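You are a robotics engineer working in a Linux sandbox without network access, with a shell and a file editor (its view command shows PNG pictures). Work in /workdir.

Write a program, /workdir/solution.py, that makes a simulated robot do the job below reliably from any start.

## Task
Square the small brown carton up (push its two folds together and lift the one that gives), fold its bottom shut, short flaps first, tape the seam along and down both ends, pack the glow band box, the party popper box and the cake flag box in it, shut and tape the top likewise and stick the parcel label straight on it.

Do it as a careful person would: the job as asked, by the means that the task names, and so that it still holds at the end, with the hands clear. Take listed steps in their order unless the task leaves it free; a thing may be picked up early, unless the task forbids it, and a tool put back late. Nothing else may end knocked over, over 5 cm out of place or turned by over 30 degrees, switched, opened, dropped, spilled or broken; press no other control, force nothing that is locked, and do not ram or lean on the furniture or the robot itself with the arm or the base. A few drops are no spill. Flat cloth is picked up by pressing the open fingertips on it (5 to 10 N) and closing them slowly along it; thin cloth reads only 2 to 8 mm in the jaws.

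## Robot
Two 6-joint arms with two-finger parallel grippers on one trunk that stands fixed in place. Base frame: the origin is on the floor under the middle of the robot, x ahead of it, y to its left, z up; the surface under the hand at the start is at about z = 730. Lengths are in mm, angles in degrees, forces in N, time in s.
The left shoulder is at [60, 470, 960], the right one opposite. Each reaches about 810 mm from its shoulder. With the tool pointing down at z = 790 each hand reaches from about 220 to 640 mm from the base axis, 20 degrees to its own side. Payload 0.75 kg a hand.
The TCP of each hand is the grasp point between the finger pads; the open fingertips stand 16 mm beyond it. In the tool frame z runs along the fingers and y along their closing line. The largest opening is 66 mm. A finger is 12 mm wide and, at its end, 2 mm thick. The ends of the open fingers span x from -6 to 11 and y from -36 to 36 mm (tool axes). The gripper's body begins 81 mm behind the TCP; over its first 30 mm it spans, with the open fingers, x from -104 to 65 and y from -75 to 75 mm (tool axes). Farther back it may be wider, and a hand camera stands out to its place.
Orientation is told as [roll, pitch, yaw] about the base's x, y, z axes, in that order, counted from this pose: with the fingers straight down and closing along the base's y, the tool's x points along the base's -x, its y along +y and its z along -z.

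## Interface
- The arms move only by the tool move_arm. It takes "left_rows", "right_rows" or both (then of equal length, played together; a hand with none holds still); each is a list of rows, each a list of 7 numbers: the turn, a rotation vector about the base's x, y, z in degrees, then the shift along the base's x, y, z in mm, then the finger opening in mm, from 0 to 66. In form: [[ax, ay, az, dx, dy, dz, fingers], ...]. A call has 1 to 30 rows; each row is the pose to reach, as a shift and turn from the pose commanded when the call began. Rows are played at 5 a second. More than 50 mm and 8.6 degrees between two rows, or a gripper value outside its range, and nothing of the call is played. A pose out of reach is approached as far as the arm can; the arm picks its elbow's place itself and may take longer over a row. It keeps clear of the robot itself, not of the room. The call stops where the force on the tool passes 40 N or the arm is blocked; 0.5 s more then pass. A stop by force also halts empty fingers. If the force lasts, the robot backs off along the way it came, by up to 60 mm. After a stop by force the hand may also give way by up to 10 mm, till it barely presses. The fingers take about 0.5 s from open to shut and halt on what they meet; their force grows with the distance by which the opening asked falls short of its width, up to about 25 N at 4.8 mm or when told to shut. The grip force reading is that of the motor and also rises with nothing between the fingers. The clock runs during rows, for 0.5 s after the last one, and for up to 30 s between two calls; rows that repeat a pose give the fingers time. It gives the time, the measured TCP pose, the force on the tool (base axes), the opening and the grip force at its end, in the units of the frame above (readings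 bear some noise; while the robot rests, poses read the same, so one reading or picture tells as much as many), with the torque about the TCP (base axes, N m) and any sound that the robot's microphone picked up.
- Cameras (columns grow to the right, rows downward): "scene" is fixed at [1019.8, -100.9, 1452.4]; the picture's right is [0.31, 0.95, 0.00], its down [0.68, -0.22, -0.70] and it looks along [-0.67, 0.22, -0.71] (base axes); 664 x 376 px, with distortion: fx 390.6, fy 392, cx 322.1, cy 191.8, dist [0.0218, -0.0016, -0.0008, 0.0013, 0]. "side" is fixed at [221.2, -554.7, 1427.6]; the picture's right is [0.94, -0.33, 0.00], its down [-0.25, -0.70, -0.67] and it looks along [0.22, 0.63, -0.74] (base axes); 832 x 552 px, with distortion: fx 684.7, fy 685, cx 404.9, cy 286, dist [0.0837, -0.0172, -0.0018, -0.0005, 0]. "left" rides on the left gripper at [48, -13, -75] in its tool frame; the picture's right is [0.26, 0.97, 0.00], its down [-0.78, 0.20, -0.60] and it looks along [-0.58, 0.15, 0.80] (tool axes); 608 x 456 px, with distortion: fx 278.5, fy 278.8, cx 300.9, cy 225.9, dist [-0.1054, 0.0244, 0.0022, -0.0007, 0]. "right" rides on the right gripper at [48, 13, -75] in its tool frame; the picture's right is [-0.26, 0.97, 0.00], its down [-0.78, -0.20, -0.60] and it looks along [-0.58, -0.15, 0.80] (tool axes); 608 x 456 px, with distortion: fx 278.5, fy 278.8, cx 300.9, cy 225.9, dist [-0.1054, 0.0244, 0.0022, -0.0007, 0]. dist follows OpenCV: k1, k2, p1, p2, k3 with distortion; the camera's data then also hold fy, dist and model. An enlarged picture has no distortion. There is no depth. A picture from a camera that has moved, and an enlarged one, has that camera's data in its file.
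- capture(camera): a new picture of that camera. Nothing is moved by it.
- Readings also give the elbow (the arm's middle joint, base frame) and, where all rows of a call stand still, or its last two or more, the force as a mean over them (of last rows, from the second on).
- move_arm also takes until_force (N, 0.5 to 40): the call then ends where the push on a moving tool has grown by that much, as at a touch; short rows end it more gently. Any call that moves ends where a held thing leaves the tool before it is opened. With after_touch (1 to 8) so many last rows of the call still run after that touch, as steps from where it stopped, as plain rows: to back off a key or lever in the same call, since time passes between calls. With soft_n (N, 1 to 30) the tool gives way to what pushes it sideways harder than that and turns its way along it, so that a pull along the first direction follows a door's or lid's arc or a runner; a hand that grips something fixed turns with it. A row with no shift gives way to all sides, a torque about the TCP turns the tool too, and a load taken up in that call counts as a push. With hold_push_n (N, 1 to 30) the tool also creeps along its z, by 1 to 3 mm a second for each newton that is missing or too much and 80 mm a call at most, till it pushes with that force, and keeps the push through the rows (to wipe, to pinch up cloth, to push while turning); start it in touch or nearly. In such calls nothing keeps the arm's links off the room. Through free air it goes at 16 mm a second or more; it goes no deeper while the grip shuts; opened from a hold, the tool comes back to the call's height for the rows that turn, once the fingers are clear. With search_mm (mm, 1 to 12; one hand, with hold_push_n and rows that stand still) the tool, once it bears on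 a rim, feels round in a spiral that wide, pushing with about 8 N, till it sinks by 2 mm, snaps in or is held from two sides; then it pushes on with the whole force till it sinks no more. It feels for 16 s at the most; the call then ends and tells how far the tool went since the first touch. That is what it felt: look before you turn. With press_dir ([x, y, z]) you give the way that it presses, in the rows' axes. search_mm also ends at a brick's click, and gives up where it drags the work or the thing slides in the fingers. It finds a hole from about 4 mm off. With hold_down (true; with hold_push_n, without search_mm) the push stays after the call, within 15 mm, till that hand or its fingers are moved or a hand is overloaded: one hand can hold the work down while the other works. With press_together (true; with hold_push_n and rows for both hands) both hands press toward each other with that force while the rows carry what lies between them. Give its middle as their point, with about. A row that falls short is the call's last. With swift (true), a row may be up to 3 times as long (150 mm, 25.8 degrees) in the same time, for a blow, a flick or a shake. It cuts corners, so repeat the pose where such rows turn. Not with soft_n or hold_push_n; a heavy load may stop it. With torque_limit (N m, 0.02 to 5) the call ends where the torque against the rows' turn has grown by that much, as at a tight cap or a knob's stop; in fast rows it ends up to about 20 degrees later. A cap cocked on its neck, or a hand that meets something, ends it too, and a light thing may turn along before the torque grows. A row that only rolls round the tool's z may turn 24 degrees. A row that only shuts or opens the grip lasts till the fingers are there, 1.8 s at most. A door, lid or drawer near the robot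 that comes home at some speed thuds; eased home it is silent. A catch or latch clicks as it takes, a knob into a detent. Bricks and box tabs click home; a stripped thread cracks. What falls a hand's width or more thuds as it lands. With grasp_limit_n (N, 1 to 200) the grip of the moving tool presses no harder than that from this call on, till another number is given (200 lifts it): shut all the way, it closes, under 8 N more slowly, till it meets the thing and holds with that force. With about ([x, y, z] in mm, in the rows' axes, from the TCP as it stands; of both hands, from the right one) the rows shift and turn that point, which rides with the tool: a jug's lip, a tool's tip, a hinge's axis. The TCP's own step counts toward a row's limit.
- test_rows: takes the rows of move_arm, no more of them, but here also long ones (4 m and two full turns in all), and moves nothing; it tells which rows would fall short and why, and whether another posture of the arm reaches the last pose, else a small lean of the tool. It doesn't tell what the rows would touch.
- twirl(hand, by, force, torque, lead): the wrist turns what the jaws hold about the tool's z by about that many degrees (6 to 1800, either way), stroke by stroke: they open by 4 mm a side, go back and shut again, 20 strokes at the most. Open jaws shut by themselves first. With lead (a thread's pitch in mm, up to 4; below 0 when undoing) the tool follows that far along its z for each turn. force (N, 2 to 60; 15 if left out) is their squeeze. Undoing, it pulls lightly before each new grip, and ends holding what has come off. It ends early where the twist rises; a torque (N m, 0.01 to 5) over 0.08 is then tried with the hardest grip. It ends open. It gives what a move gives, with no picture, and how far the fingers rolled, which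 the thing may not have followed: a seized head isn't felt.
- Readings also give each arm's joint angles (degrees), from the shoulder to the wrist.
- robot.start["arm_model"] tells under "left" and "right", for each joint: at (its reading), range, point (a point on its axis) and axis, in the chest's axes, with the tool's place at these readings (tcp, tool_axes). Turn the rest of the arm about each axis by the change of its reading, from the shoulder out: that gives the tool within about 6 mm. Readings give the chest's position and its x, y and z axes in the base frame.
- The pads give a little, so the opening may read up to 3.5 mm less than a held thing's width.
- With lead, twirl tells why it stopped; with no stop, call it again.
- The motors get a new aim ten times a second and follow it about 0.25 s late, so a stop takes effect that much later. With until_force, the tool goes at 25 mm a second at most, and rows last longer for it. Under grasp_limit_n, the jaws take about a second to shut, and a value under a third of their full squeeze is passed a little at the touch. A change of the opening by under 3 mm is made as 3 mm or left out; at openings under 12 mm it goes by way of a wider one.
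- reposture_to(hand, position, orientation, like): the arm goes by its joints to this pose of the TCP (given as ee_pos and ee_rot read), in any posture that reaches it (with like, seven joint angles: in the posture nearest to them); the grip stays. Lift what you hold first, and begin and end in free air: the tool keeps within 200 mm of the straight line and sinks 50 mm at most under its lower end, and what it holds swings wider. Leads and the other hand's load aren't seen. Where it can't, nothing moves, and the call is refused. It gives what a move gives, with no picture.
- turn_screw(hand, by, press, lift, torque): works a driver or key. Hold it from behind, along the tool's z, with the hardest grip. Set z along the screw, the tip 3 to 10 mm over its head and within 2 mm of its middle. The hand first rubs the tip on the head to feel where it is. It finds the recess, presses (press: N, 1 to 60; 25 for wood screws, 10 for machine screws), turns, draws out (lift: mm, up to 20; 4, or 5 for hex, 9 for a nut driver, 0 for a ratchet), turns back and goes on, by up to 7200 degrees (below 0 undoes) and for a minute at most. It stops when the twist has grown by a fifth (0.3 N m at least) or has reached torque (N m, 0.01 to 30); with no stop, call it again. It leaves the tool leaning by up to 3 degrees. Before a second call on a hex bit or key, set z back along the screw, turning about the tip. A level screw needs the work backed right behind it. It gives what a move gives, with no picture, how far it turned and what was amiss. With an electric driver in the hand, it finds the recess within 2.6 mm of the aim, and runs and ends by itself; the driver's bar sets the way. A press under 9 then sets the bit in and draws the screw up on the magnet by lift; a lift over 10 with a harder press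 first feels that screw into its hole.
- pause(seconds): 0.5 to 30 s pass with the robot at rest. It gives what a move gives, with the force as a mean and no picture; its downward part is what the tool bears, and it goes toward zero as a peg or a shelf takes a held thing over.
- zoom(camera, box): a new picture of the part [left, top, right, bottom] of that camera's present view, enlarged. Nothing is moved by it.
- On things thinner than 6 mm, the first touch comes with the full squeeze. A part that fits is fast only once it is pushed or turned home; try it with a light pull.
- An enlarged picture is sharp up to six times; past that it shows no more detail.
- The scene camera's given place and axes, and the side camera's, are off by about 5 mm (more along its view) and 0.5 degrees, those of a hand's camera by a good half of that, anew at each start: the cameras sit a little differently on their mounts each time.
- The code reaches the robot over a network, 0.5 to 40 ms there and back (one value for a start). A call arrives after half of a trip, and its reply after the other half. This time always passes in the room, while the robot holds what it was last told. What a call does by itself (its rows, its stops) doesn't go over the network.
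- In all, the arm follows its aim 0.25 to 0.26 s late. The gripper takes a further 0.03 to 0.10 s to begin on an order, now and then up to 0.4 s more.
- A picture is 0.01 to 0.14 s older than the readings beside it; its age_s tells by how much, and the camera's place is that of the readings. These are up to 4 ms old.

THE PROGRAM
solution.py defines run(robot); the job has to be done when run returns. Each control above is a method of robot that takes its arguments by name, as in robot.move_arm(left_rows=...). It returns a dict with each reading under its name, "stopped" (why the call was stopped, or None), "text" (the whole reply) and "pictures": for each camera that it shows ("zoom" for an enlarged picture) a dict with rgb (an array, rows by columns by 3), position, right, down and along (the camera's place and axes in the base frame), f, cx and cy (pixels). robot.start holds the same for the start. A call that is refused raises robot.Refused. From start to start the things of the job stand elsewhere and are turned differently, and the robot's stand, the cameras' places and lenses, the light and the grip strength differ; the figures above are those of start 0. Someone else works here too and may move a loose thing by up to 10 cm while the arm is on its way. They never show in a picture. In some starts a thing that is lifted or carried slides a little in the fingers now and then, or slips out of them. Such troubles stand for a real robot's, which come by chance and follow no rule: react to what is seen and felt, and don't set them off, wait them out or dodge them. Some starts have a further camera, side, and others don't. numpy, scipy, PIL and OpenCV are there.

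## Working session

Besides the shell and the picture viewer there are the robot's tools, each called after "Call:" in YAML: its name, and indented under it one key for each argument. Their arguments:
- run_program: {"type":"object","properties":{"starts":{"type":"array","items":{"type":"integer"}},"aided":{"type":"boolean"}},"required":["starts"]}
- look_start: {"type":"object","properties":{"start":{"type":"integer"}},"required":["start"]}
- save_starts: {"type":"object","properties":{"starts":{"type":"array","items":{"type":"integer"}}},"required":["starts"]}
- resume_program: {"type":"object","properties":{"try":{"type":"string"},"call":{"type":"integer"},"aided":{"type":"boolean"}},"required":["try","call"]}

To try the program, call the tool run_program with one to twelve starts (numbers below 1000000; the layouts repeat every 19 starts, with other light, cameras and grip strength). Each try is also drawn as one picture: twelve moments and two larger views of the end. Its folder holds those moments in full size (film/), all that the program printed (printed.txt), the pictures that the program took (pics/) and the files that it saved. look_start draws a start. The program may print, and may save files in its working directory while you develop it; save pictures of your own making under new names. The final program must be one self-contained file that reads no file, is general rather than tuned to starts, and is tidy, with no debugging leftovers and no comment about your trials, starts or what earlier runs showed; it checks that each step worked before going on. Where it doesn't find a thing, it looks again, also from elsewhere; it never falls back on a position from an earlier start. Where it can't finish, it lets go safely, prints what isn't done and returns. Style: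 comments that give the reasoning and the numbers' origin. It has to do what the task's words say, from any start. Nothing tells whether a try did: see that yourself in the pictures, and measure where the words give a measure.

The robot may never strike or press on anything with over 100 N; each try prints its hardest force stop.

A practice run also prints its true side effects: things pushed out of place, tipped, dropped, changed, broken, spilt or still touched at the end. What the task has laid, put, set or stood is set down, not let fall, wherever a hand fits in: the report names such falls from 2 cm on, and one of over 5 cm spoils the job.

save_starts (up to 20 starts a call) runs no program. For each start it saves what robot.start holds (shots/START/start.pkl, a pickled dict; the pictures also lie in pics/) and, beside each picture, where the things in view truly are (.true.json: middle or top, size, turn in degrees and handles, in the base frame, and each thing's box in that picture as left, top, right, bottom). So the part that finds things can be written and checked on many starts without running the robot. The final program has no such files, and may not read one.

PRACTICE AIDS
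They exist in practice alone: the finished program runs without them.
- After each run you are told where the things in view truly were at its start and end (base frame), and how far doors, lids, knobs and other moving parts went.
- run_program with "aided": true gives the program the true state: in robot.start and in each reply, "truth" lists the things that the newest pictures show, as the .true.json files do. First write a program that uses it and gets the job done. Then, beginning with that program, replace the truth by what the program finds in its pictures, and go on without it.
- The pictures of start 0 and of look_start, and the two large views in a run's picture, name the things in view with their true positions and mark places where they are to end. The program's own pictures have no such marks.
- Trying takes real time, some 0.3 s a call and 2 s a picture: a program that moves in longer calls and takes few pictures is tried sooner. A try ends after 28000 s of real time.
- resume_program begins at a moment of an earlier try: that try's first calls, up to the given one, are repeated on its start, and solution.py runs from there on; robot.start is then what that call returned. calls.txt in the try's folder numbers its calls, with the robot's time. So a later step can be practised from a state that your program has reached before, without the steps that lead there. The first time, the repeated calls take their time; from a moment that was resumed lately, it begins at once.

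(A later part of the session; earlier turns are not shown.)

```bash
cd /workdir; cat w/room.py; cat w/dev2.py
```

```text
# ---------------------------------------------------------------- shapes

class Block:
    """A box: its middle, axes and size."""

    def __init__(self, centre, R, size):
        self.centre, self.R, self.half = vec(*centre), R, vec(*size) / 2

    @property
    def yaw(self):
        return atan2(self.R[1, 0], self.R[0, 0])

    def at(self, point):
        return self.centre + self.R @ vec(*point)

    def part(self, centre, size):
        return Block(self.at(centre), self.R, size)

    def moved(self, shift, R):
        thing = copy.copy(self)
        thing.centre, thing.R = self.centre + shift, R @ self.R
        return thing

    def blocks(self):
        return [self]


class Feeder(Block):
    """The label feeder; its x runs from the label's free edge into it."""

    def __init__(self, centre, R):
        super().__init__(centre, R, (118, 120, 75))

    def label(self):
        return self.part((-26, 0, 37.7), (114, 76, .2))

    def blocks(self):
        return [self, self.label()]


class Gun(Block):
    """The tape gun; its x runs from the handle to the nose and its z along the roll's axis."""

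    ROLL, ROLLER, WEIGHT = (38, 8.5, 0), (141.5, -50.5, 0), (35, -5, 0)

    def __init__(self, centre, R):
        super().__init__(centre, R, (307, 125, 58))

    @classmethod
    def held(cls, hang, x, z):
        """The gun in the tool's axes, hanging by that angle about the closing line."""
        return cls((x, -16.5, z), Ry(-hang) @ Rx(180))

    def blocks(self):
        return [self.part((69, 0, 0), (170, 125, 58)), self.part((-88, -17, 0), (132, 22, 32))]

    def balls(self):
        parts = lattice(range(-140, -20, 20), [-17], [0], 15) + lattice([141.5], [-50.5], (-17, 0, 17), 13)
        parts += [(38 + 36 * cos(a), 8.5 + 36 * sin(a), z, 18) for a in range(0, 360, 30) for z in (-10, 10)]
        parts += lattice([131], [-28], (-17, 0, 17), 10) + [(110, -40, -20, 12), (80, -35, -20, 12)]
        return moved(np.array(parts, float), self.centre, self.R)


class Carton:
    """The carton as twelve plates. Its long walls run along u, which points left; v points away from the robot.

    shear is the angle between its walls (2 when flat), upper holds the angles of the left, far, right and near
    flap of the end that is up (or that faces the robot while it lies), and lower is that of the other end's flaps."""

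    def __init__(self, place, az, lying=False, shear=90., upper=(0, 0, 0, 0), lower=0.):
        self.place, self.az, self.lying = vec(*place[:2]), az, lying
        self.shear, self.upper, self.lower = shear, vec(*upper), lower
        self.u, self.v = heading(az), heading(az - 90)
        self.c = vec(*self.place, TABLE + (3.5 + 75 * sin(shear) if lying else 52 if lower else 126))

    def but(self, **changes):
        names = 'place', 'az', 'lying', 'shear', 'upper', 'lower'
        return Carton(**{**{name: getattr(self, name) for name in names}, **changes})

    @property
    def centre(self):
        return self.c

    def moved(self, shift, R):
        return self.but(place=self.place + shift[:2], az=self.az + rotvec(R)[2])

    def blocks(self):
        """Inside it measures 220 x 150 x 101; the card is 3.5 thick and the flaps are 76 long."""
        R, x, y = Rz(self.az - 90) @ Ry(-90 * self.lying), 75 * sin(self.shear), 75 * cos(self.shear)
        corners = np.array([(-x, 110 + y, 0), (x, 110 - y, 0), (x, -110 - y, 0), (-x, y - 110, 0)]) @ R.T
        up, plates = R[:, 2], []
        for k, (a, b) in enumerate(zip(corners, np.roll(corners, -1, 0))):
            along, length, hinge = unit(b - a), norm(b - a), (46.2, 50.3)[k % 2]
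            out = np.cross(up, along)
            middle = self.c + (a + b) / 2 + 1.75 * out
            plates.append(Block(middle, np.column_stack([along, out, up]), (length, 3.5, 101)))
            for end, angle in ((up, self.upper[k]), (-up, self.lower)):
                reach = cos(angle) * end - sin(angle) * out
                axes = np.column_stack([along, np.cross(reach, along), reach])
                plates.append(Block(middle + hinge * end + 38 * reach, axes, (length - 4, 3.5, 76)))
        return plates


def lattice(xs, ys, zs, radius):
    return [(x, y, z, radius) for x in xs for y in ys for z in zs]


# The gripper's body as balls in the tool's axes: rail, both cameras with their brackets, wrist.
BODY = np.array(lattice((-13, 13), np.linspace(-61, 61, 7), [-84], 16) + lattice((-66, -88), (-7, 7), (-101, -119), 16)
                + lattice([60], (-10, 10), [-95], 12) + [(38, 0, -95, 14), (-40, 0, -115, 14)]
                + lattice([0], [0], (-120, -150, -180, -200), 36), float)
FINGER = np.array([ball for z, wide, thick in ((12, 3, 3), (0, 6, 4), (-15, 9, 6), (-32, 12, 9), (-52, 16, 10))
                   for ball in lattice((1 - wide, 1 + wide), [thick], [z], thick)], float)


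def moved(balls, p, R):
    return np.c_[p + balls[:, :3] @ R.T, balls[:, 3]]


def arm_balls(h, q, opening=None, load=None):
    """An arm as balls (x, y, z, radius); without an opening the fingers are left out."""
    elbow, wrist, p, R = links(h, q)
    hand = [BODY] + [(FINGER + vec(0, opening / 2, 0, 0)) * vec(1, s, 1, 1) for s in (-1, 1) if opening is not None]
    hand = np.vstack(hand if load is None else hand + [load])
    return np.vstack([moved(hand, p, R), np.c_[np.linspace(elbow, wrist, 9), np.full(9, 38)]])


def gaps(balls, blocks):
    """For each block its distance from the nearest ball."""
    balls = balls.reshape(-1, 4)
    beyond = np.array([np.abs((balls[:, :3] - b.centre) @ b.R) - b.half for b in blocks])
    return (np.linalg.norm(np.maximum(beyond, 0), axis=2) + np.minimum(beyond.max(2), 0) - balls[:, 3]).min(1)


def apart(a, b):
    return float((cdist(a[:, :3], b[:, :3]) - a[:, 3:] - b[:, 3]).min())


def comfort(h, q):
    """The room left in the joints, in mm or thereabouts. With the wrist over 585 from the shoulder, the
    elbow's friction alone reads as a force of 40 N and stops the arm."""
    return -200. if q is None else min(3 * (margin(q) - 5), 585 - norm(links(h, q)[1] - shoulder(h)), 2 * (abs(q[4]) - 8))


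class Traveller(Arms):
    """Arms that find their way between the things of the room."""

    # A high posture on the arm's own side, where the wrist can bend over.
    HUB = vec(20, 0, 115, 0, 30, 0)

    def __init__(self, robot):
        super().__init__(robot)
        self.room = {'table': [Block((500, 0, TABLE - 50), np.eye(3), (1000, 2000, 100))],
                     'stand': [Block((28, 0, 800), np.eye(3), (300, 1240, 66))],
                     'back of the bench': [Block((800, 0, 860), np.eye(3), (300, 600, 280))]}

    def blocks(self, *without):
        return [block for name, blocks in self.room.items() if name not in without for block in blocks]

    def balls(self, h, q):
        return arm_balls(h, q, self.grip[h] if self.load[h] is not None else 66, self.load[h])

    def ease(self, way, flipped=(), without=('table', 'carton'), blocks=None, fingers=True):
        """The least room that the stops of a way leave, toward things, each other and the joints' limits."""
        least, blocks = 99., self.blocks(*without) if blocks is None else blocks
        for stop in way:
            bodies = []
            for h, (p, R, opening, *_) in stop.items():
                q = solve(h, p, R, h in flipped)
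                least = min(least, comfort(h, q))
                if q is not None:
                    bodies.append(arm_balls(h, q, opening if fingers else None))
            if bodies:
                least = min(least, gaps(np.vstack(bodies), blocks).min(), apart(*bodies) if len(bodies) > 1 else 99)
        return least

    def route(self, h, goal, other, pace):
        """Joint postures from here to the goal that keep 20 mm off all things, or as far off as the ends do."""
        start, blocks = self.aim[h], self.blocks()
        ends = [self.balls(h, q) for q in (start, goal)]
        wanted = np.minimum(gaps(np.array(ends), blocks), 20) - 1.5
        wanted_other = min(20, *(apart(end, other) for end in ends)) - 1.5

        def raised(q, by):
            p, R = forward(h, q)
            return inverse(h, p + by, R, q)

        def detours():
            yield []
            hub = np.r_[self.HUB[:3], (start[3:] + goal[3:]) / 2]
            for by in (50 * Z, 110 * Z, 110 * Z - 60 * SIGN[h] * Y, 180 * Z - 60 * SIGN[h] * Y):
                first, last = raised(start, by), raised(goal, by)
                yield from ([first], [last], [first, last], [first, hub, last])
            chance = np.random.default_rng(0)
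            for _ in range(150):
                yield [q + chance.normal(0, 1, 6) * vec(12, 12, 15, 15, 8, 20) for q in (start, (start + goal) / 2, goal)]

        for stations in detours():
            if all(margin(q) > 5 and q[4] * goal[4] > 0 and comfort(h, q) > 0 for q in stations):
                path = [start]
                for q in stations + [goal]:
                    path += list(np.linspace(path[-1], q, int(np.abs(q - path[-1]).max() / pace) + 2)[1:])
                fine = np.array([self.balls(h, (a + b) / 2) for a, b in zip(path, path[1:])] + [self.balls(h, q) for q in path])
                if (gaps(fine, blocks) > wanted).all() and apart(fine.reshape(-1, 4), other) > wanted_other:
        return None

    def travel(self, goals, openings=None):
        """Bring one arm or both to joint postures."""
        bent = [h for h in goals if goals[h][4] * self.aim[h][4] < 0]
        if bent:
            hubs = {h: np.r_[self.HUB[:3], goals[h][3], 30 * np.sign(self.aim[h][4]), goals[h][5]] for h in bent}
            self.travel(hubs)
            for h in bent:
                self.jump(h, hubs[h] * vec(1, 1, 1, 1, -1, 1))
        for tries_left in (2, 1, 0):
            try:
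                return self.play(self.journey(goals, {**self.grip, **(openings or {})}))
            except Stopped:
                if not tries_left:
                    raise

    def journey(self, goals, openings):
        pace = 7 if all(self.load[h] is None for h in goals) else 5
        for order in itertools.permutations(goals):
            at, paths = dict(self.aim), {}
            for h in order:
                paths[h] = self.route(h, goals[h], self.balls(OTHER[h], at[OTHER[h]]), pace)
                at[h] = goals[h]
            if all(path is not None for path in paths.values()):
                break
        else:
            raise Trouble('there is no free way for the arms')
        for h in goals:
            self.trim[h] = np.zeros(6)
        lengths = [len(paths[h]) for h in order]
        for delay in (0, lengths[0] // 2, lengths[0]):
            rows = [{h: paths[h][np.clip(k - delay * n, 0, lengths[n] - 1)] for n, h in enumerate(order)}
                    for k in range(1, max(lengths[0], lengths[-1] + delay) + 1)]
            if len(order) == 1 or all(apart(*(self.balls(h, q) for h, q in row.items())) > 20 for row in rows):
                break
        return [{h: (q, openings[h] if 2 * k >= len(rows) else self.grip[h], np.zeros(6)) for h, q in row.items()}
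                for k, row in enumerate(rows, 1)]

    def approach(self, stop, flipped=()):
        """Travel to a stop of a way."""
        goals = {h: solve(h, *stop[h][:2], h in flipped) for h in stop}
        for h, q in goals.items():
            if q is None or margin(q - self.offset[h]) < 2:
                raise Trouble(f'the {h} arm does not reach {np.round(stop[h][0])}')
        self.travel(goals, {h: stop[h][2] for h in stop})


# ================= development harness (not part of the final program)
import pickle, os, sys, time, copy, traceback
_log=open('log.txt','w') if os.getcwd().startswith('/workdir/runs') else sys.stdout
def log(*a): _log.write(' '.join(str(x) for x in a)+'\n'); _log.flush()
def F(v,n=0): return str(np.round(np.asarray(v,float),n).tolist()).replace('.0,',',').replace('.0]',']').replace(', ',',')
class Spy:
    def __init__(s,robot): s.robot=robot; s.Refused=robot.Refused; s.start=robot.start; s.n=0; s.tr={}; s.fresh={}; s.shots=0; s.t0=time.time(); s.take(robot.start)
    def take(s,r):
        s.new={t['name'].replace('small brown ',''):t for t in r.get('truth',[])}
        for k,t in s.new.items():
            o=s.tr.get(k)
            if o and 'carton' not in k and 'size' in t and norm(vec(*t['centre'])-o['centre'])>25 and not any(v is not None for v in P.load.values()): log(f'#{s.n}   moved',k,o['centre'],t['centre'],t['yaw'])
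        s.tr.update(s.new)
    def __getattr__(s,name):
        def call(**a):
            r=getattr(s.robot,name)(**a); s.n+=1; s.take(r)
            if name in('capture','zoom'): s.shots+=1; return r
            if r['stopped']: log(f'#{s.n} STOPPED',r['stopped'][:90])
            f=sys._getframe(1)
            while f and f.f_code.co_name in('call','play','move','go','shift','<lambda>'): f=f.f_back
            s.where=f'{f.f_code.co_name}:{f.f_lineno}'
            return r
        return call
FITS=[]; TRACE=open('trace.txt','w') if _log is not sys.stdout else open(os.devnull,'w')
_play=Arms.play
def play(self,rows,**k):
    n=len(self.heard); before=dict(self.sent),{h:self.reading(h) for h in HANDS}
    try:
        _play(self,rows,**k)
        for h in rows[0]: LAGS.append(dict(h=h,where=S.where,step=P.step,sent=self.sent[h],read=self.reading(h),sense=self.sense[h],aim=self.aim[h],trim=self.trim[h],push=self.push[h],load=self.load[h] is not None,sent0=before[0][h],read0=before[1][h],rows=np.array([r[h][0] for r in rows[-4:]]),n=len(rows)))
    finally:
        L=self.last; TRACE.write(f"#{S.n} {S.where} "+' '.join(f"{h[0]} p={F(self.pose(h)[0])} e={F(self.error(h),1)} F={F(L[h+'_contact_force'])} w={L[h+'_width']}" for h in rows[0])+' '+' '.join(self.heard[n:])+'\n'); TRACE.flush()
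Arms.play=play
_picture=Watcher.picture
def picture(self,h):
    v=_picture(self,h); v.truth=S.new; v.index=S.shots; v.call=S.n; v.state=dict(step=P.step,tool={k:self.pose(k) for k in HANDS},width={k:self.width(k) for k in HANDS},room=copy.copy(self.room)); SHOTS.append(v); return v
Watcher.picture=picture; SHOTS=[]
def bare(v):
    d=dict(v.__dict__); d.pop('rgb'); d['free']=cv2.imencode('.png',d['free'])[1]; return {k:x for k,x in d.items() if not k.startswith('_')}
def plain(o):
    if isinstance(o,(Block,Carton,Rig)): return ('obj',type(o).__name__,plain(o.__dict__))
    if isinstance(o,dict): return {k:plain(v) for k,v in o.items()}
    if isinstance(o,(list,tuple)): return type(o)(plain(v) for v in o)
    return o
def live(o):
    if isinstance(o,tuple) and len(o)==3 and isinstance(o[0],str) and o[0]=='obj': x=object.__new__(globals()[o[1]]); x.__dict__.update(live(o[2])); return x
    if isinstance(o,dict): return {k:live(v) for k,v in o.items()}
    if isinstance(o,(list,tuple)): return type(o)(live(v) for v in o)
    return o
def true_thing(name,T):
    t=T.get({'tape gun':'red tape gun'}.get(name,name))
    if not t: return None
    if name=='tape gun': return Gun(t['centre'],Rz(t['yaw']))
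    if name=='label feeder':
        return Feeder(vec(*t['centre'][:2],776.5),Rz(t['yaw']+90))
    return Block(t['centre'],Rz(t['yaw']),t['size'])
def true_carton(T,guess):
    t=T.get('carton')
    if not t: return None
    az=guess.az+wrap(t['yaw']-guess.az,180); c=vec(*t['centre']); u,v=heading(az),heading(az-90)
    a=[T[k]['now'] for k in('carton right wall','carton left wall') if k in T]+[180-T[k]['now'] for k in('carton back wall',) if k in T]; a=a[0] if a else guess.shear
    if t['tilt']<45 or t['tilt']>135:
        lower=guess.lower; g=guess.but(lying=True,az=az,shear=a if not lower else 90.,place=c-(75*cos(a)*u if not lower else 0))
    else:
        s=np.sign((guess.c-c)@v); e=1 if s>0 else -1; own=heading(t['yaw']+180)
        g=guess.but(lying=False,az=az,place=c+s*(1.75+75*sin(a))*v-75*cos(a)*own,shear=a if (own@u)*s>0 else 180-a)
    up=list(guess.upper); ends='top' if guess.lower else 'bottom'
    for k,f in T.items():
        if k.endswith(ends+' flap') and not g.lying:
            d=vec(*f['centre'])-g.c; short='left' in k or 'right' in k
            up[(0 if d@u>0 else 2) if short else (1 if d@v>0 else 3)]=f['now']
    return g.but(upper=up)
def true_held(T,pose):
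    t=T.get('red tape gun')
    if not t: return None
    p,R=pose; c=(t['centre']-p)@R; d=(vec(*t['centre'])-t['handles'][0])@R
    return Gun.held(atan2(d[2],d[0]),c[0],c[2])
def merged(views):
    T={}
    for v in views: T.update(v.truth)
    return T
def tell(o):
    if o is None: return 'None'
    if isinstance(o,Carton): return f"{F(o.place,1)} az {o.az:.1f} sh {o.shear:.0f} {F(o.upper)}"
    if abs(o.R[2,2])<.9: return f"{F(o.centre,1)} hang {atan2(o.R[2,0],o.R[0,0]):.1f}"
    return f"{F(o.centre,1)} yaw {o.yaw:.1f}"
REAL={k:globals().get(k) for k in('find_things','fit_carton','fit_thing','stays','fit_held_gun')}
USE=set(REAL); _strangers=strangers
def strangers(views,things): return DRY_OTHERS if DRY else _strangers(views,things)
DRY_OTHERS=[]
def record(kind,views,guess,true,*args,name=''):
    FITS.append(plain(dict(kind=kind,name=name,views=[v.index for v in views],guess=guess,true=true,step=P.step,call=S.n,pose=P.pose('right'))))
    got=None
    if REAL[kind] and not DRY:
        t=time.time(); got=REAL[kind](*args); t=time.time()-t
    if DRY: log(f'#{S.n} {name or kind[4:]}',tell(guess))
    else:
        W=got if kind!='fit_held_gun' or not got else Gun(args[1][0]+args[1][1]@got.centre,args[1][1]@got.R)
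        log(f'#{S.n} {name or kind[4:]} v{views[-1].index}',tell(got),f'r{rating(name or ("carton" if kind=="fit_carton" else "tape gun"),views,W):.2f}' if got else '','| true',tell(true),f'{t:.0f}s' if t>2 else '')
    return got if kind in USE and not DRY else true
def fit_carton(views,guess): return record('fit_carton',views,guess,guess if DRY else true_carton(merged(views[-2:]),guess),views,guess)
def fit_thing(name,views,guess,boards): return record('fit_thing',views,guess,guess if DRY else true_thing(name,merged(views[-1:])),name,views,guess,boards,name=name)
def fit_held_gun(views,pose,guess): return record('fit_held_gun',views,guess,guess if DRY else true_held(merged(views),pose),views,pose,guess)
def stays(name,view,thing):
    t=true_thing(name,view.truth); ok=DRY or t is None or norm(t.centre-thing.centre)<6
    FITS.append(plain(dict(kind='stays',name=name,views=[view.index],guess=thing,true=t,step=P.step,call=S.n)))
    got=REAL['stays'](name,view,thing) if REAL['stays'] and not DRY else ok
    if not(ok and got): log(f'#{S.n} stays',name,ok,got)
    return got if 'stays' in USE else ok
def find_things(views):
    T=S.tr; out={k:true_thing(k,T) for k in(*BOXES,'tape gun','label feeder','order board','tape gun board')}
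    out['carton']=true_carton(T,Carton((400,0),90.,True,2.)); g=out['glow band box']
    if out['tape gun'] is None: out['tape gun']=Gun(vec(*g.at((59.5,-120,0))[:2],768),g.R)
    if out['tape gun board'] is None: out['tape gun board']=Block(vec(*g.at((60.5,-90,0))[:2],734.5),g.R,(350,240,9))
    g=out['party popper box']
    if out['label feeder'] is None: out['label feeder']=Feeder(vec(*g.at((0,141,0))[:2],776.5),g.R@Rz(90))
    if out['order board'] is None: out['order board']=Block(vec(*g.at((0,40,0))[:2],734.5),g.R,(160,340,9))
    FITS.append(plain(dict(kind='find_things',views=[v.index for v in views],true=out)))
    pass
    if REAL['find_things'] and not DRY:
        got=REAL['find_things'](views)
        log('  ',*[f'{k[:6]}:'+(F((got[k].centre-out[k].centre)[:2]) if k in got else 'MISSING') for k in out])
        if 'find_things' in USE: return got
    return out
DRY=False; RESUME=None; UNTIL=99; STATES={}
KEYS={}; LAGS=[]
def dump(): pickle.dump(KEYS,open('keys.pkl','wb')); pickle.dump(dict(lags=LAGS,states=STATES,fits=FITS,shots=plain([bare(v) for v in SHOTS])),open('state.pkl','wb'))
def run(robot):
    global P,S
    P=Packer.__new__(Packer); P.load={}; S=Spy(robot); S.where=''; Packer.__init__(P,S); first=0
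    if robot.start['clock']>1:
        import glob
        key=lambda r:np.r_[r['left_joint angles'],r['right_joint angles']]
        for f in sorted(glob.glob('/workdir/runs/*/keys.pkl'))[::-1]:
            c=[(np.abs(q-key(robot.start)).max()+abs(t-robot.start['clock'])/20,k) for k,(t,q) in pickle.load(open(f,'rb')).items()]
            if min(c)[0]<1.5 and os.path.dirname(f)!=os.getcwd() and (not RESUME or any(r in f for r in RESUME)): break
        else: log('no state'); return
        d=pickle.load(open(f.replace('keys','state'),'rb'))['states']; first=min(c)[1]; log('resumed',f,first,round(min(c)[0],2))
        S.n,S.tr,state=d[first]; P.__dict__.update(live(state)); STATES.update({k:v for k,v in d.items() if k<first})
        KEYS.update({k:v for k,v in pickle.load(open(f,'rb')).items() if k<first})
    try:
        for k,(name,step) in list(enumerate(P.steps()))[first:UNTIL]:
            P.step=k; STATES[k]=copy.deepcopy((S.n,S.tr,plain({a:b for a,b in P.__dict__.items() if a not in('robot','last')})))
            KEYS[k]=(P.last['clock'],np.r_[P.last['left_joint angles'],P.last['right_joint angles']])
            log(f'== {k} {name} at call {S.n}, {time.time()-S.t0:.0f}s'); step()
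            if not DRY: dump()
        STATES[k+1]=copy.deepcopy((S.n,S.tr,plain({a:b for a,b in P.__dict__.items() if a not in('robot','last')})))
        KEYS[k+1]=(P.last['clock'],np.r_[P.last['left_joint angles'],P.last['right_joint angles']])
        log(f'== done at call {S.n}, {time.time()-S.t0:.0f}s')
    except Exception as e: log('FAILED',f'#{S.n}',repr(e),[f'{f.name}:{f.lineno}' for f in traceback.extract_tb(e.__traceback__)][1:]) if not isinstance(e,Stopped) else log('FAILED',f'#{S.n}',[f'{f.name}:{f.lineno}' for f in traceback.extract_tb(e.__traceback__)][1:])
    if not DRY: dump()
```

```bash
cd /workdir; sed -n '/^#13[6-9] /,/^#219 /p' runs/080_start29/trace.txt | cut -c1-170 | head -90; cat runs/080_start22/log.txt
```

```text
#137 travel:547 r p=[409,-389,974] e=[0.5,1.8,0.8] F=[-9,-2,-2] w=66.0 
#138 watch:1166 r p=[409,-389,974] e=[0.7,1.8,0.9] F=[-7,-2,-2] w=66.0 
#140 travel:547 r p=[291,-400,836] e=[2.3,-0.5,2.9] F=[8,2,-3] w=66.0 
#142 take_gun:1586 r p=[289,-399,764] e=[0.5,1.3,1.4] F=[2,1,4] w=50.2 
#143 settle:327 r p=[289,-401,762] e=[0,-1.1,-1.5] F=[3,-0,4] w=50.2 
#144 settle:327 r p=[289,-398,763] e=[0.1,1.8,0] F=[3,2,5] w=50.2 
#145 take_gun:1588 r p=[288,-398,762] e=[-0.5,2,-0.7] F=[2,0,12] w=21.7 
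#146 take_gun:1593 r p=[442,-430,947] e=[-2,-0.8,-4.1] F=[-10,-1,-5] w=21.7 
#147 take_gun:1594 r p=[405,-442,997] e=[-0.5,-1.5,-3.5] F=[10,1,-2] w=21.7 
#148 travel:547 r p=[368,-400,1026] e=[-2.1,0.4,-3.5] F=[9,2,-3] w=21.7 
#151 travel:547 r p=[367,-400,1028] e=[-3.5,0.2,-1.7] F=[8,2,-1] w=21.7 
#152 travel:547 r p=[324,-281,1033] e=[0.7,0.1,-3.3] F=[0,0,0] w=21.7 
#153 strip:1641 r p=[325,-281,1035] e=[1.2,0.4,-1.5] F=[0,0,-10] w=21.7 
#156 strip:1643 r p=[335,-177,1024] e=[-1.2,0,-2.5] F=[-9,-3,-3] w=21.7 
#157 settle:327 r p=[338,-177,1027] e=[1.7,-0.1,0.2] F=[-9,-3,-5] w=21.7 
#158 settle:327 r p=[335,-177,1024] e=[-1.1,0.2,-2.2] F=[-8,-3,-5] w=21.7 
#159 strip:1646 r p=[335,-176,985] e=[-0.8,0.9,1] F=[1,-0,7] w=22.6 
#160 strip:1647 r p=[322,-295,985] e=[0.2,0.3,1] F=[9,2,-3] w=22.9 
#161 strip:1649 r p=[317,-342,947] e=[0.9,0,1.1] F=[2,-0,-0] w=21.7 
#162 strip:1652 r p=[320,-324,948] e=[1.8,4.4,2] F=[-7,-1,-1] w=21.7 
#163 strip:1652 r p=[321,-322,948] e=[2.3,1.2,1.8] F=[-4,-7,-1] w=21.7 
#164 strip:1652 r p=[321,-320,947] e=[2,0.6,0.9] F=[-6,-6,-0] w=21.7 
#165 strip:1658 r p=[322,-318,907] e=[3.5,1.4,2.8] F=[-8,-7,1] w=21.7 
#166 strip:1660 r p=[307,-423,958] e=[0.5,0.6,0.2] F=[-2,1,-10] w=21.7 
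#167 strip:1661 r p=[310,-383,1046] e=[-0.8,1,-1.1] F=[-0,0,-10] w=21.7 
#168 travel:547 r p=[322,-279,1032] e=[-1.2,2.3,-4.3] F=[-9,-2,-4] w=21.7 
#169 strip:1641 r p=[323,-279,1035] e=[-0.7,2.2,-1.5] F=[-0,0,-10] w=21.7 
#172 strip:1643 r p=[334,-178,1024] e=[-2.1,-1,-2] F=[-9,-5,-4] w=21.7 
#173 settle:327 r p=[337,-176,1026] e=[1.4,0.9,-0.4] F=[-7,-3,-2] w=21.7 
#174 settle:327 r p=[335,-177,1027] e=[-0.7,0.4,0.7] F=[-9,-3,-2] w=21.7 
#175 strip:1646 r p=[336,-176,986] e=[0.4,1.2,2.1] F=[1,0,6] w=22.6 
#176 strip:1647 r p=[323,-297,983] e=[0.8,-1.4,-0.9] F=[10,1,-9] w=22.0 
#177 strip:1649 r p=[318,-341,948] e=[2.1,0.5,1.3] F=[2,-0,0] w=21.7 
#178 strip:1652 r p=[321,-325,949] e=[3.3,3.9,2.6] F=[-7,-1,-1] w=21.7 
#179 strip:1652 r p=[321,-319,948] e=[2.6,4.5,2] F=[-7,-1,-2] w=21.7 
#180 strip:1652 r p=[322,-313,948] e=[3.4,4.6,2] F=[-7,-0,1] w=21.7 
#181 strip:1652 r p=[323,-307,948] e=[2.7,4.4,1.8] F=[-7,-2,-1] w=21.7 
#182 strip:1652 r p=[324,-304,949] e=[3.7,1.6,2.8] F=[-10,-6,1] w=21.7 
#183 strip:1658 r p=[325,-298,906] e=[4.2,4.1,2.1] F=[-7,-1,1] w=21.7 
#184 strip:1660 r p=[311,-407,958] e=[2.3,-0.5,0.6] F=[-1,2,-10] w=21.7 
#185 strip:1661 r p=[313,-366,1047] e=[-0.7,0.3,-0.7] F=[-1,0,-9] w=21.7 
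#186 travel:547 r p=[322,-282,1033] e=[-1.4,-0.8,-3.5] F=[-9,-2,-4] w=21.7 
#187 strip:1641 r p=[322,-280,1036] e=[-0.9,1.2,-0.7] F=[-1,-0,-11] w=21.7 
#190 strip:1643 r p=[335,-179,1025] e=[-0.8,-1.9,-0.9] F=[-10,-4,-3] w=21.7 
#191 settle:327 r p=[336,-176,1025] e=[0.2,1.2,-0.9] F=[-10,-3,-4] w=21.7 
#192 settle:327 r p=[336,-177,1026] e=[-0.2,0,-0.6] F=[-9,-4,-3] w=21.7 
#193 strip:1646 r p=[335,-177,986] e=[-0.6,-0,1.6] F=[-1,-4,7] w=22.0 
#194 strip:1647 r p=[322,-297,979] e=[0.3,-1.1,-5.3] F=[9,1,-8] w=21.7 
#195 strip:1649 r p=[319,-342,947] e=[2.8,0.1,1.3] F=[2,-0,-1] w=21.7 
#196 strip:1652 r p=[320,-324,947] e=[2.2,4.4,1.2] F=[-7,-1,-1] w=21.7 
#197 strip:1652 r p=[320,-318,947] e=[2,4.9,1] F=[-7,-0,-0] w=21.7 
#198 strip:1652 r p=[321,-312,947] e=[1.9,4.7,1.2] F=[-8,-1,-0] w=21.7 
#199 strip:1652 r p=[322,-307,948] e=[2.2,4.6,1.6] F=[-8,-1,-0] w=21.7 
#200 strip:1652 r p=[322,-301,948] e=[1.8,4.2,1.9] F=[-8,-1,-0] w=21.7 
#201 strip:1658 r p=[325,-295,906] e=[3.7,4.5,2.3] F=[-7,-0,1] w=21.7 
#202 strip:1660 r p=[311,-403,958] e=[2.4,1,0.8] F=[-0,1,-11] w=21.7 
#203 strip:1661 r p=[315,-365,1046] e=[1,-1,-1.2] F=[0,0,-10] w=21.7 
#204 travel:547 r p=[368,-398,1028] e=[-2.4,1.8,-1.9] F=[2,0,-8] w=21.7 
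#207 travel:547 r p=[371,-399,1033] e=[1.2,0.9,2.7] F=[3,1,-5] w=21.7 
#208 travel:547 r p=[393,-421,979] e=[-1,-1.6,-2.5] F=[-0,1,1] w=21.7 
#209 put_gun:1610 r p=[291,-399,764] e=[2.6,1,1.1] F=[4,0,5] w=21.7 
#210 settle:327 r p=[288,-399,763] e=[-0.8,0.7,-0.3] F=[3,-0,7] w=21.7 
#211 settle:327 r p=[288,-401,763] e=[-0.8,-1.5,0.1] F=[4,-0,4] w=21.7 
#212 put_gun:1612 r p=[287,-401,763] e=[-1.6,-1.4,-0.4] F=[3,0,4] w=49.6 
#213 put_gun:1614 r p=[287,-401,850] e=[-1.8,-1.3,-2.8] F=[-1,0,-7] w=49.6 
#214 tape_half:1626 l p=[380,72,935] e=[0.6,0.1,6.4] F=[1,1,1] w=66.0 
#215 tape_half:1627 l p=[380,71,987] e=[0.9,-1.1,-1.9] F=[1,-1,-5] w=65.7 
#216 travel:547 l p=[277,214,1105] e=[-0.8,1.5,2.9] F=[7,-5,4] w=65.7 r p=[418,-235,1103] e=[-1.4,1.3,0.7] F=[-10,-4,-6] w=65.7 
#217 watch:1166 l p=[277,214,1105] e=[-0.9,1.5,2.8] F=[7,-5,4] w=65.7 r p=[418,-235,1103] e=[-1.2,1.4,0.8] F=[-10,-4,-6] w=65.7 
#220 travel:547 l p=[383,104,960] e=[-0.5,-0.1,0.4] F=[-7,5,0] w=65.7 r p=[362,-114,958] e=[0.3,-0.6,-1.2] F=[2,1,4] w=65.7 
#221 shove:1476 l p=[384,100,921] e=[1,-0.8,1.5] F=[2,-0,3] w=65.7 r p=[363,-110,919] e=[0.3,0.9,-0.7] F=[2,1,4] w=65.7 
#222 shove:1477 l p=[382,91,920] e=[0.1,1.9,1] F=[-8,15,2] w=66.0 r p=[364,-100,919] e=[0.3,-1.2,-0.3] F=[-8,-14,2] w=66.0 
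#223 shove:1478 l p=[284,66,922] e=[0.5,-1.9,2.4] F=[-6,14,1] w=66.0 r p=[419,-69,918] e=[1.8,-3.4,-0.9] F=[-8,-14,-1] w=66.0 
#224 shove:1479 l p=[278,72,959] e=[-0.6,-1.4,0.1] F=[0,-0,-6] w=65.7 r p=[423,-72,957] e=[-0.3,-0.4,-2.8] F=[0,0,-6] w=65.7 
#225 travel:547 l p=[262,220,1105] e=[-0.3,1.7,2.2] F=[2,-3,-4] w=65.7 r p=[402,-230,1102] e=[-1.3,-0,-0.1] F=[10,4,3] w=65.7 
#226 watch:1166 l p=[262,220,1105] e=[-0.3,1.7,2.6] F=[2,-4,-3] w=65.7 r p=[402,-230,1102] e=[-1.3,-0.1,-0] F=[9,4,3] w=65.7 
#229 travel:547 l p=[407,51,959] e=[1.2,-1,-0.6] F=[-7,5,-1] w=65.7 r p=[302,-55,958] e=[-0.6,0.5,-0.9] F=[1,2,5] w=65.7 
#230 shove:1476 l p=[403,47,923] e=[-0.8,-3.3,3.8] F=[2,-2,6] w=66.0 r p=[306,-52,923] e=[1.3,0.8,3.8] F=[1,2,7] w=66.0 
#231 shove:1477 l p=[398,42,922] e=[1.8,0.8,2.4] F=[17,-3,0] w=66.0 r p=[313,-45,922] e=[0,-0.2,2.3] F=[-11,-16,3] w=66.0 
#232 shove:1478 l p=[311,42,924] e=[1.9,-0.7,4.2] F=[-9,16,2] w=66.0 r p=[395,-44,921] e=[2.5,-3.1,1.5] F=[-7,-16,1] w=66.0 
#233 shove:1479 l p=[303,49,958] e=[0.4,0.2,-1.9] F=[0,-0,-6] w=65.7 r p=[398,-47,956] e=[-0,0.2,-2.9] F=[-2,-2,-6] w=65.7 
#234 travel:547 l p=[262,219,1106] e=[-0.4,0.8,3.9] F=[7,-6,4] w=65.7 r p=[405,-231,1104] e=[1.4,-0.5,1.5] F=[10,5,4] w=65.7 
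#235 watch:1166 l p=[262,219,1106] e=[-0.5,0.9,3.6] F=[6,-5,4] w=65.7 r p=[405,-231,1104] e=[1.3,-0.6,1.5] F=[10,4,3] w=65.7 
#239 travel:547 l p=[430,75,958] e=[0.8,-0,-1.1] F=[-7,4,-0] w=65.7 r p=[273,-81,959] e=[-0.8,-0.8,-0.4] F=[0,1,4] w=65.7 
#240 shove:1476 l p=[427,73,920] e=[-0.1,0.3,1.1] F=[1,-0,3] w=65.7 r p=[276,-79,919] e=[0.8,-0.9,-0.2] F=[-0,2,4] w=65.7 
#241 shove:1477 l p=[419,66,919] e=[1,1.7,-0.6] F=[15,-0,-2] w=66.0 r p=[284,-69,920] e=[-0.2,0.3,0.5] F=[-10,-16,2] w=66.0 
#242 shove:1478 l p=[366,95,920] e=[5.1,1.2,0.3] F=[11,3,-1] w=66.0 r p=[341,-96,920] e=[0.3,-1.4,0.2] F=[-9,-15,2] w=66.0 
#243 shove:1479 l p=[362,102,959] e=[-0,-0.1,-0.5] F=[0,-0,-6] w=65.7 r p=[340,-102,959] e=[-0.7,0.2,-0.1] F=[1,1,-7] w=65.7 
#244 travel:547 l p=[263,218,1104] e=[0.2,0.1,1.6] F=[6,-6,4] w=65.7 r p=[403,-230,1103] e=[-0.6,0.1,0.6] F=[0,2,-4] w=65.7 
#245 watch:1166 l p=[262,218,1104] e=[0.1,0.2,1.5] F=[5,-5,2] w=65.7 r p=[403,-230,1103] e=[-0.5,0.1,1] F=[1,1,-4] w=65.7 
== 0 looking round at call 0, 0s
   glow b:[1,3] party :[-4,5] cake f:[-4,3] tape g:[1,1] label :[-3,5] order :[-2,5] tape g:[3,2] carton:[-2,3]
== 1 squaring the carton at call 45, 123s
#49 carton v28 [407.6,-8.3] az 99.7 sh 2 [0,0,0,0] r0.51 | true [408,-11.8] az 100.0 sh 2 [0,0,0,0] 
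#57 carton v30 [351.6,28.3] az 90.8 sh 2 [0,0,0,0] r0.55 | true [353.3,25.1] az 91.0 sh 2 [0,0,0,0] 
#78 carton v32 [350.8,9.2] az 91.0 sh 82 [0,0,0,0] r0.51 | true [352,5.4] az 90.0 sh 81 [0,0,0,0] 
== 2 standing it bottom up at call 78, 203s
#96 carton v34 [339.6,-0.5] az 80.5 sh 89 [2,0,5,-2] r0.42 | true [340.6,-3.3] az 80.0 sh 90 [-0,0,-0,0] 
== 3 folding the short bottom flaps at call 96, 237s
#106 carton v36 [340.1,-1.4] az 81.1 sh 89 [67,0,65,-3] r0.47 | true [339.7,-2.9] az 81.0 sh 89 [70,0,68,0] 
== 4 shutting the bottom at call 106, 258s
#120 carton v38 [362,-3.2] az 80.9 sh 89 [88,0,85,60] r0.55 | true [363.4,-7.2] az 81.0 sh 88 [89,0,87,61] 
#138 carton v40 [360.7,-0.9] az 82.1 sh 88 [90,88,90,88] r0.64 | true [362.5,-5.8] az 82.0 sh 88 [90,90,90,90] 
== 5 taping the bottom at call 138, 332s
#141 tape gun v41 [394.7,-374,768] yaw 7.2 r0.77 | true None 
#156 held_gun v44 [51.6,-16.5,54.5] hang 49.2 r0.52 | true [52.6,-16.5,36.1] hang 47.3 
#172 held_gun v46 None  | true [54.7,-16.5,34.6] hang 44.6 
#188 held_gun v48 [51.4,-16.5,60.9] hang 50.5 r0.45 | true [54.9,-16.5,33.8] hang 43.9 
#216 carton v50 [362.9,-4.5] az 82.3 sh 88 [85,52,85,50] r0.51 | true [362.5,-6.8] az 82.0 sh 88 [89,53,89,53] 
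== 6 turning it round at call 216, 573s
#225 carton v52 [351.6,1.7] az 134.6 sh 90 [83,52,85,49] r0.49 | true [352.3,-1.8] az 134.0 sh 90 [87,52,87,52] 
#234 carton v54 [351,-0.2] az 223.9 sh 90 [100,65,98,50] r0.43 | true [353.8,-3.8] az 223.0 sh 90 [87,53,87,53] 
#244 carton v56 [352.6,-0.1] az 263.3 sh 90 [83,50,83,52] r0.51 | true [353.8,-2.5] az 263.0 sh 90 [87,52,87,52] 
== 7 taping the rest of the bottom at call 244, 642s
#249 tape gun v57 [401.5,-387.5,768] yaw -4.6 r0.75 | true None 
#265 held_gun v60 [49.7,-16.5,51.9] hang 51.0 r0.47 | true [51.5,-16.5,44.1] hang 52.7 
#291 carton v62 [351.5,0.5] az 83.5 sh 90 [83,87,83,87] r0.45 | true [351.9,-2.4] az 83.0 sh 90 [90,90,90,90] 
== 8 turning it over at call 291, 792s
#309 carton v64 [471.9,8.5] az 89.1 sh 90 [0,0,0,0] r0.49 | true [473,6] az 89.0 sh 90 [0,0,0,0] 
#321 carton v66 [364.3,-0.8] az 84.8 sh 90 [0,0,-2,-2] r0.41 | true [365.3,-3.9] az 84.0 sh 90 [-0,0,-0,0] 3s
== 9 spreading the top flaps at call 321, 857s
#330 carton v68 [363.3,-1.8] az 82.3 sh 90 [-2,-10,-3,-10] r0.42 | true [365,-4.4] az 82.0 sh 90 [-0,-10,-0,-8] 3s
== 10 packing the glow band box at call 330, 876s
#333 glow band box v69 [326.1,-260.7,757] yaw 6.3 r0.79 | true [325,-264,757] yaw 6.0 
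#334   moved glow band box [325.0, -264.0, 757.0] [384.0, -270.0, 757.0] 6.0
#335 stays glow band box False False
#338 glow band box v71 [343.6,-272.1,757] yaw 6.5 r0.46 | true [391,-271,757] yaw 6.0 
#340 stays glow band box False True
#357 carton v75 [365.2,0.8] az 82.2 sh 90 [-3,-10,0,-10] r0.45 | true [367,-1.4] az 82.0 sh 90 [-2,-10,-0,-8] 
== 11 packing the party popper box at call 357, 915s
#360 party popper box v76 [389.6,354.4,760] yaw 81.7 r0.83 | true [394,352,760] yaw -99.0 
#373 STOPPED stopped in row 9 (left hand): the force on the tool passed its limit at 48 N (the readings
FAILED #373 ['<lambda>:1323', 'pack:1728', 'move:307', 'play:1855', 'play:293']
```

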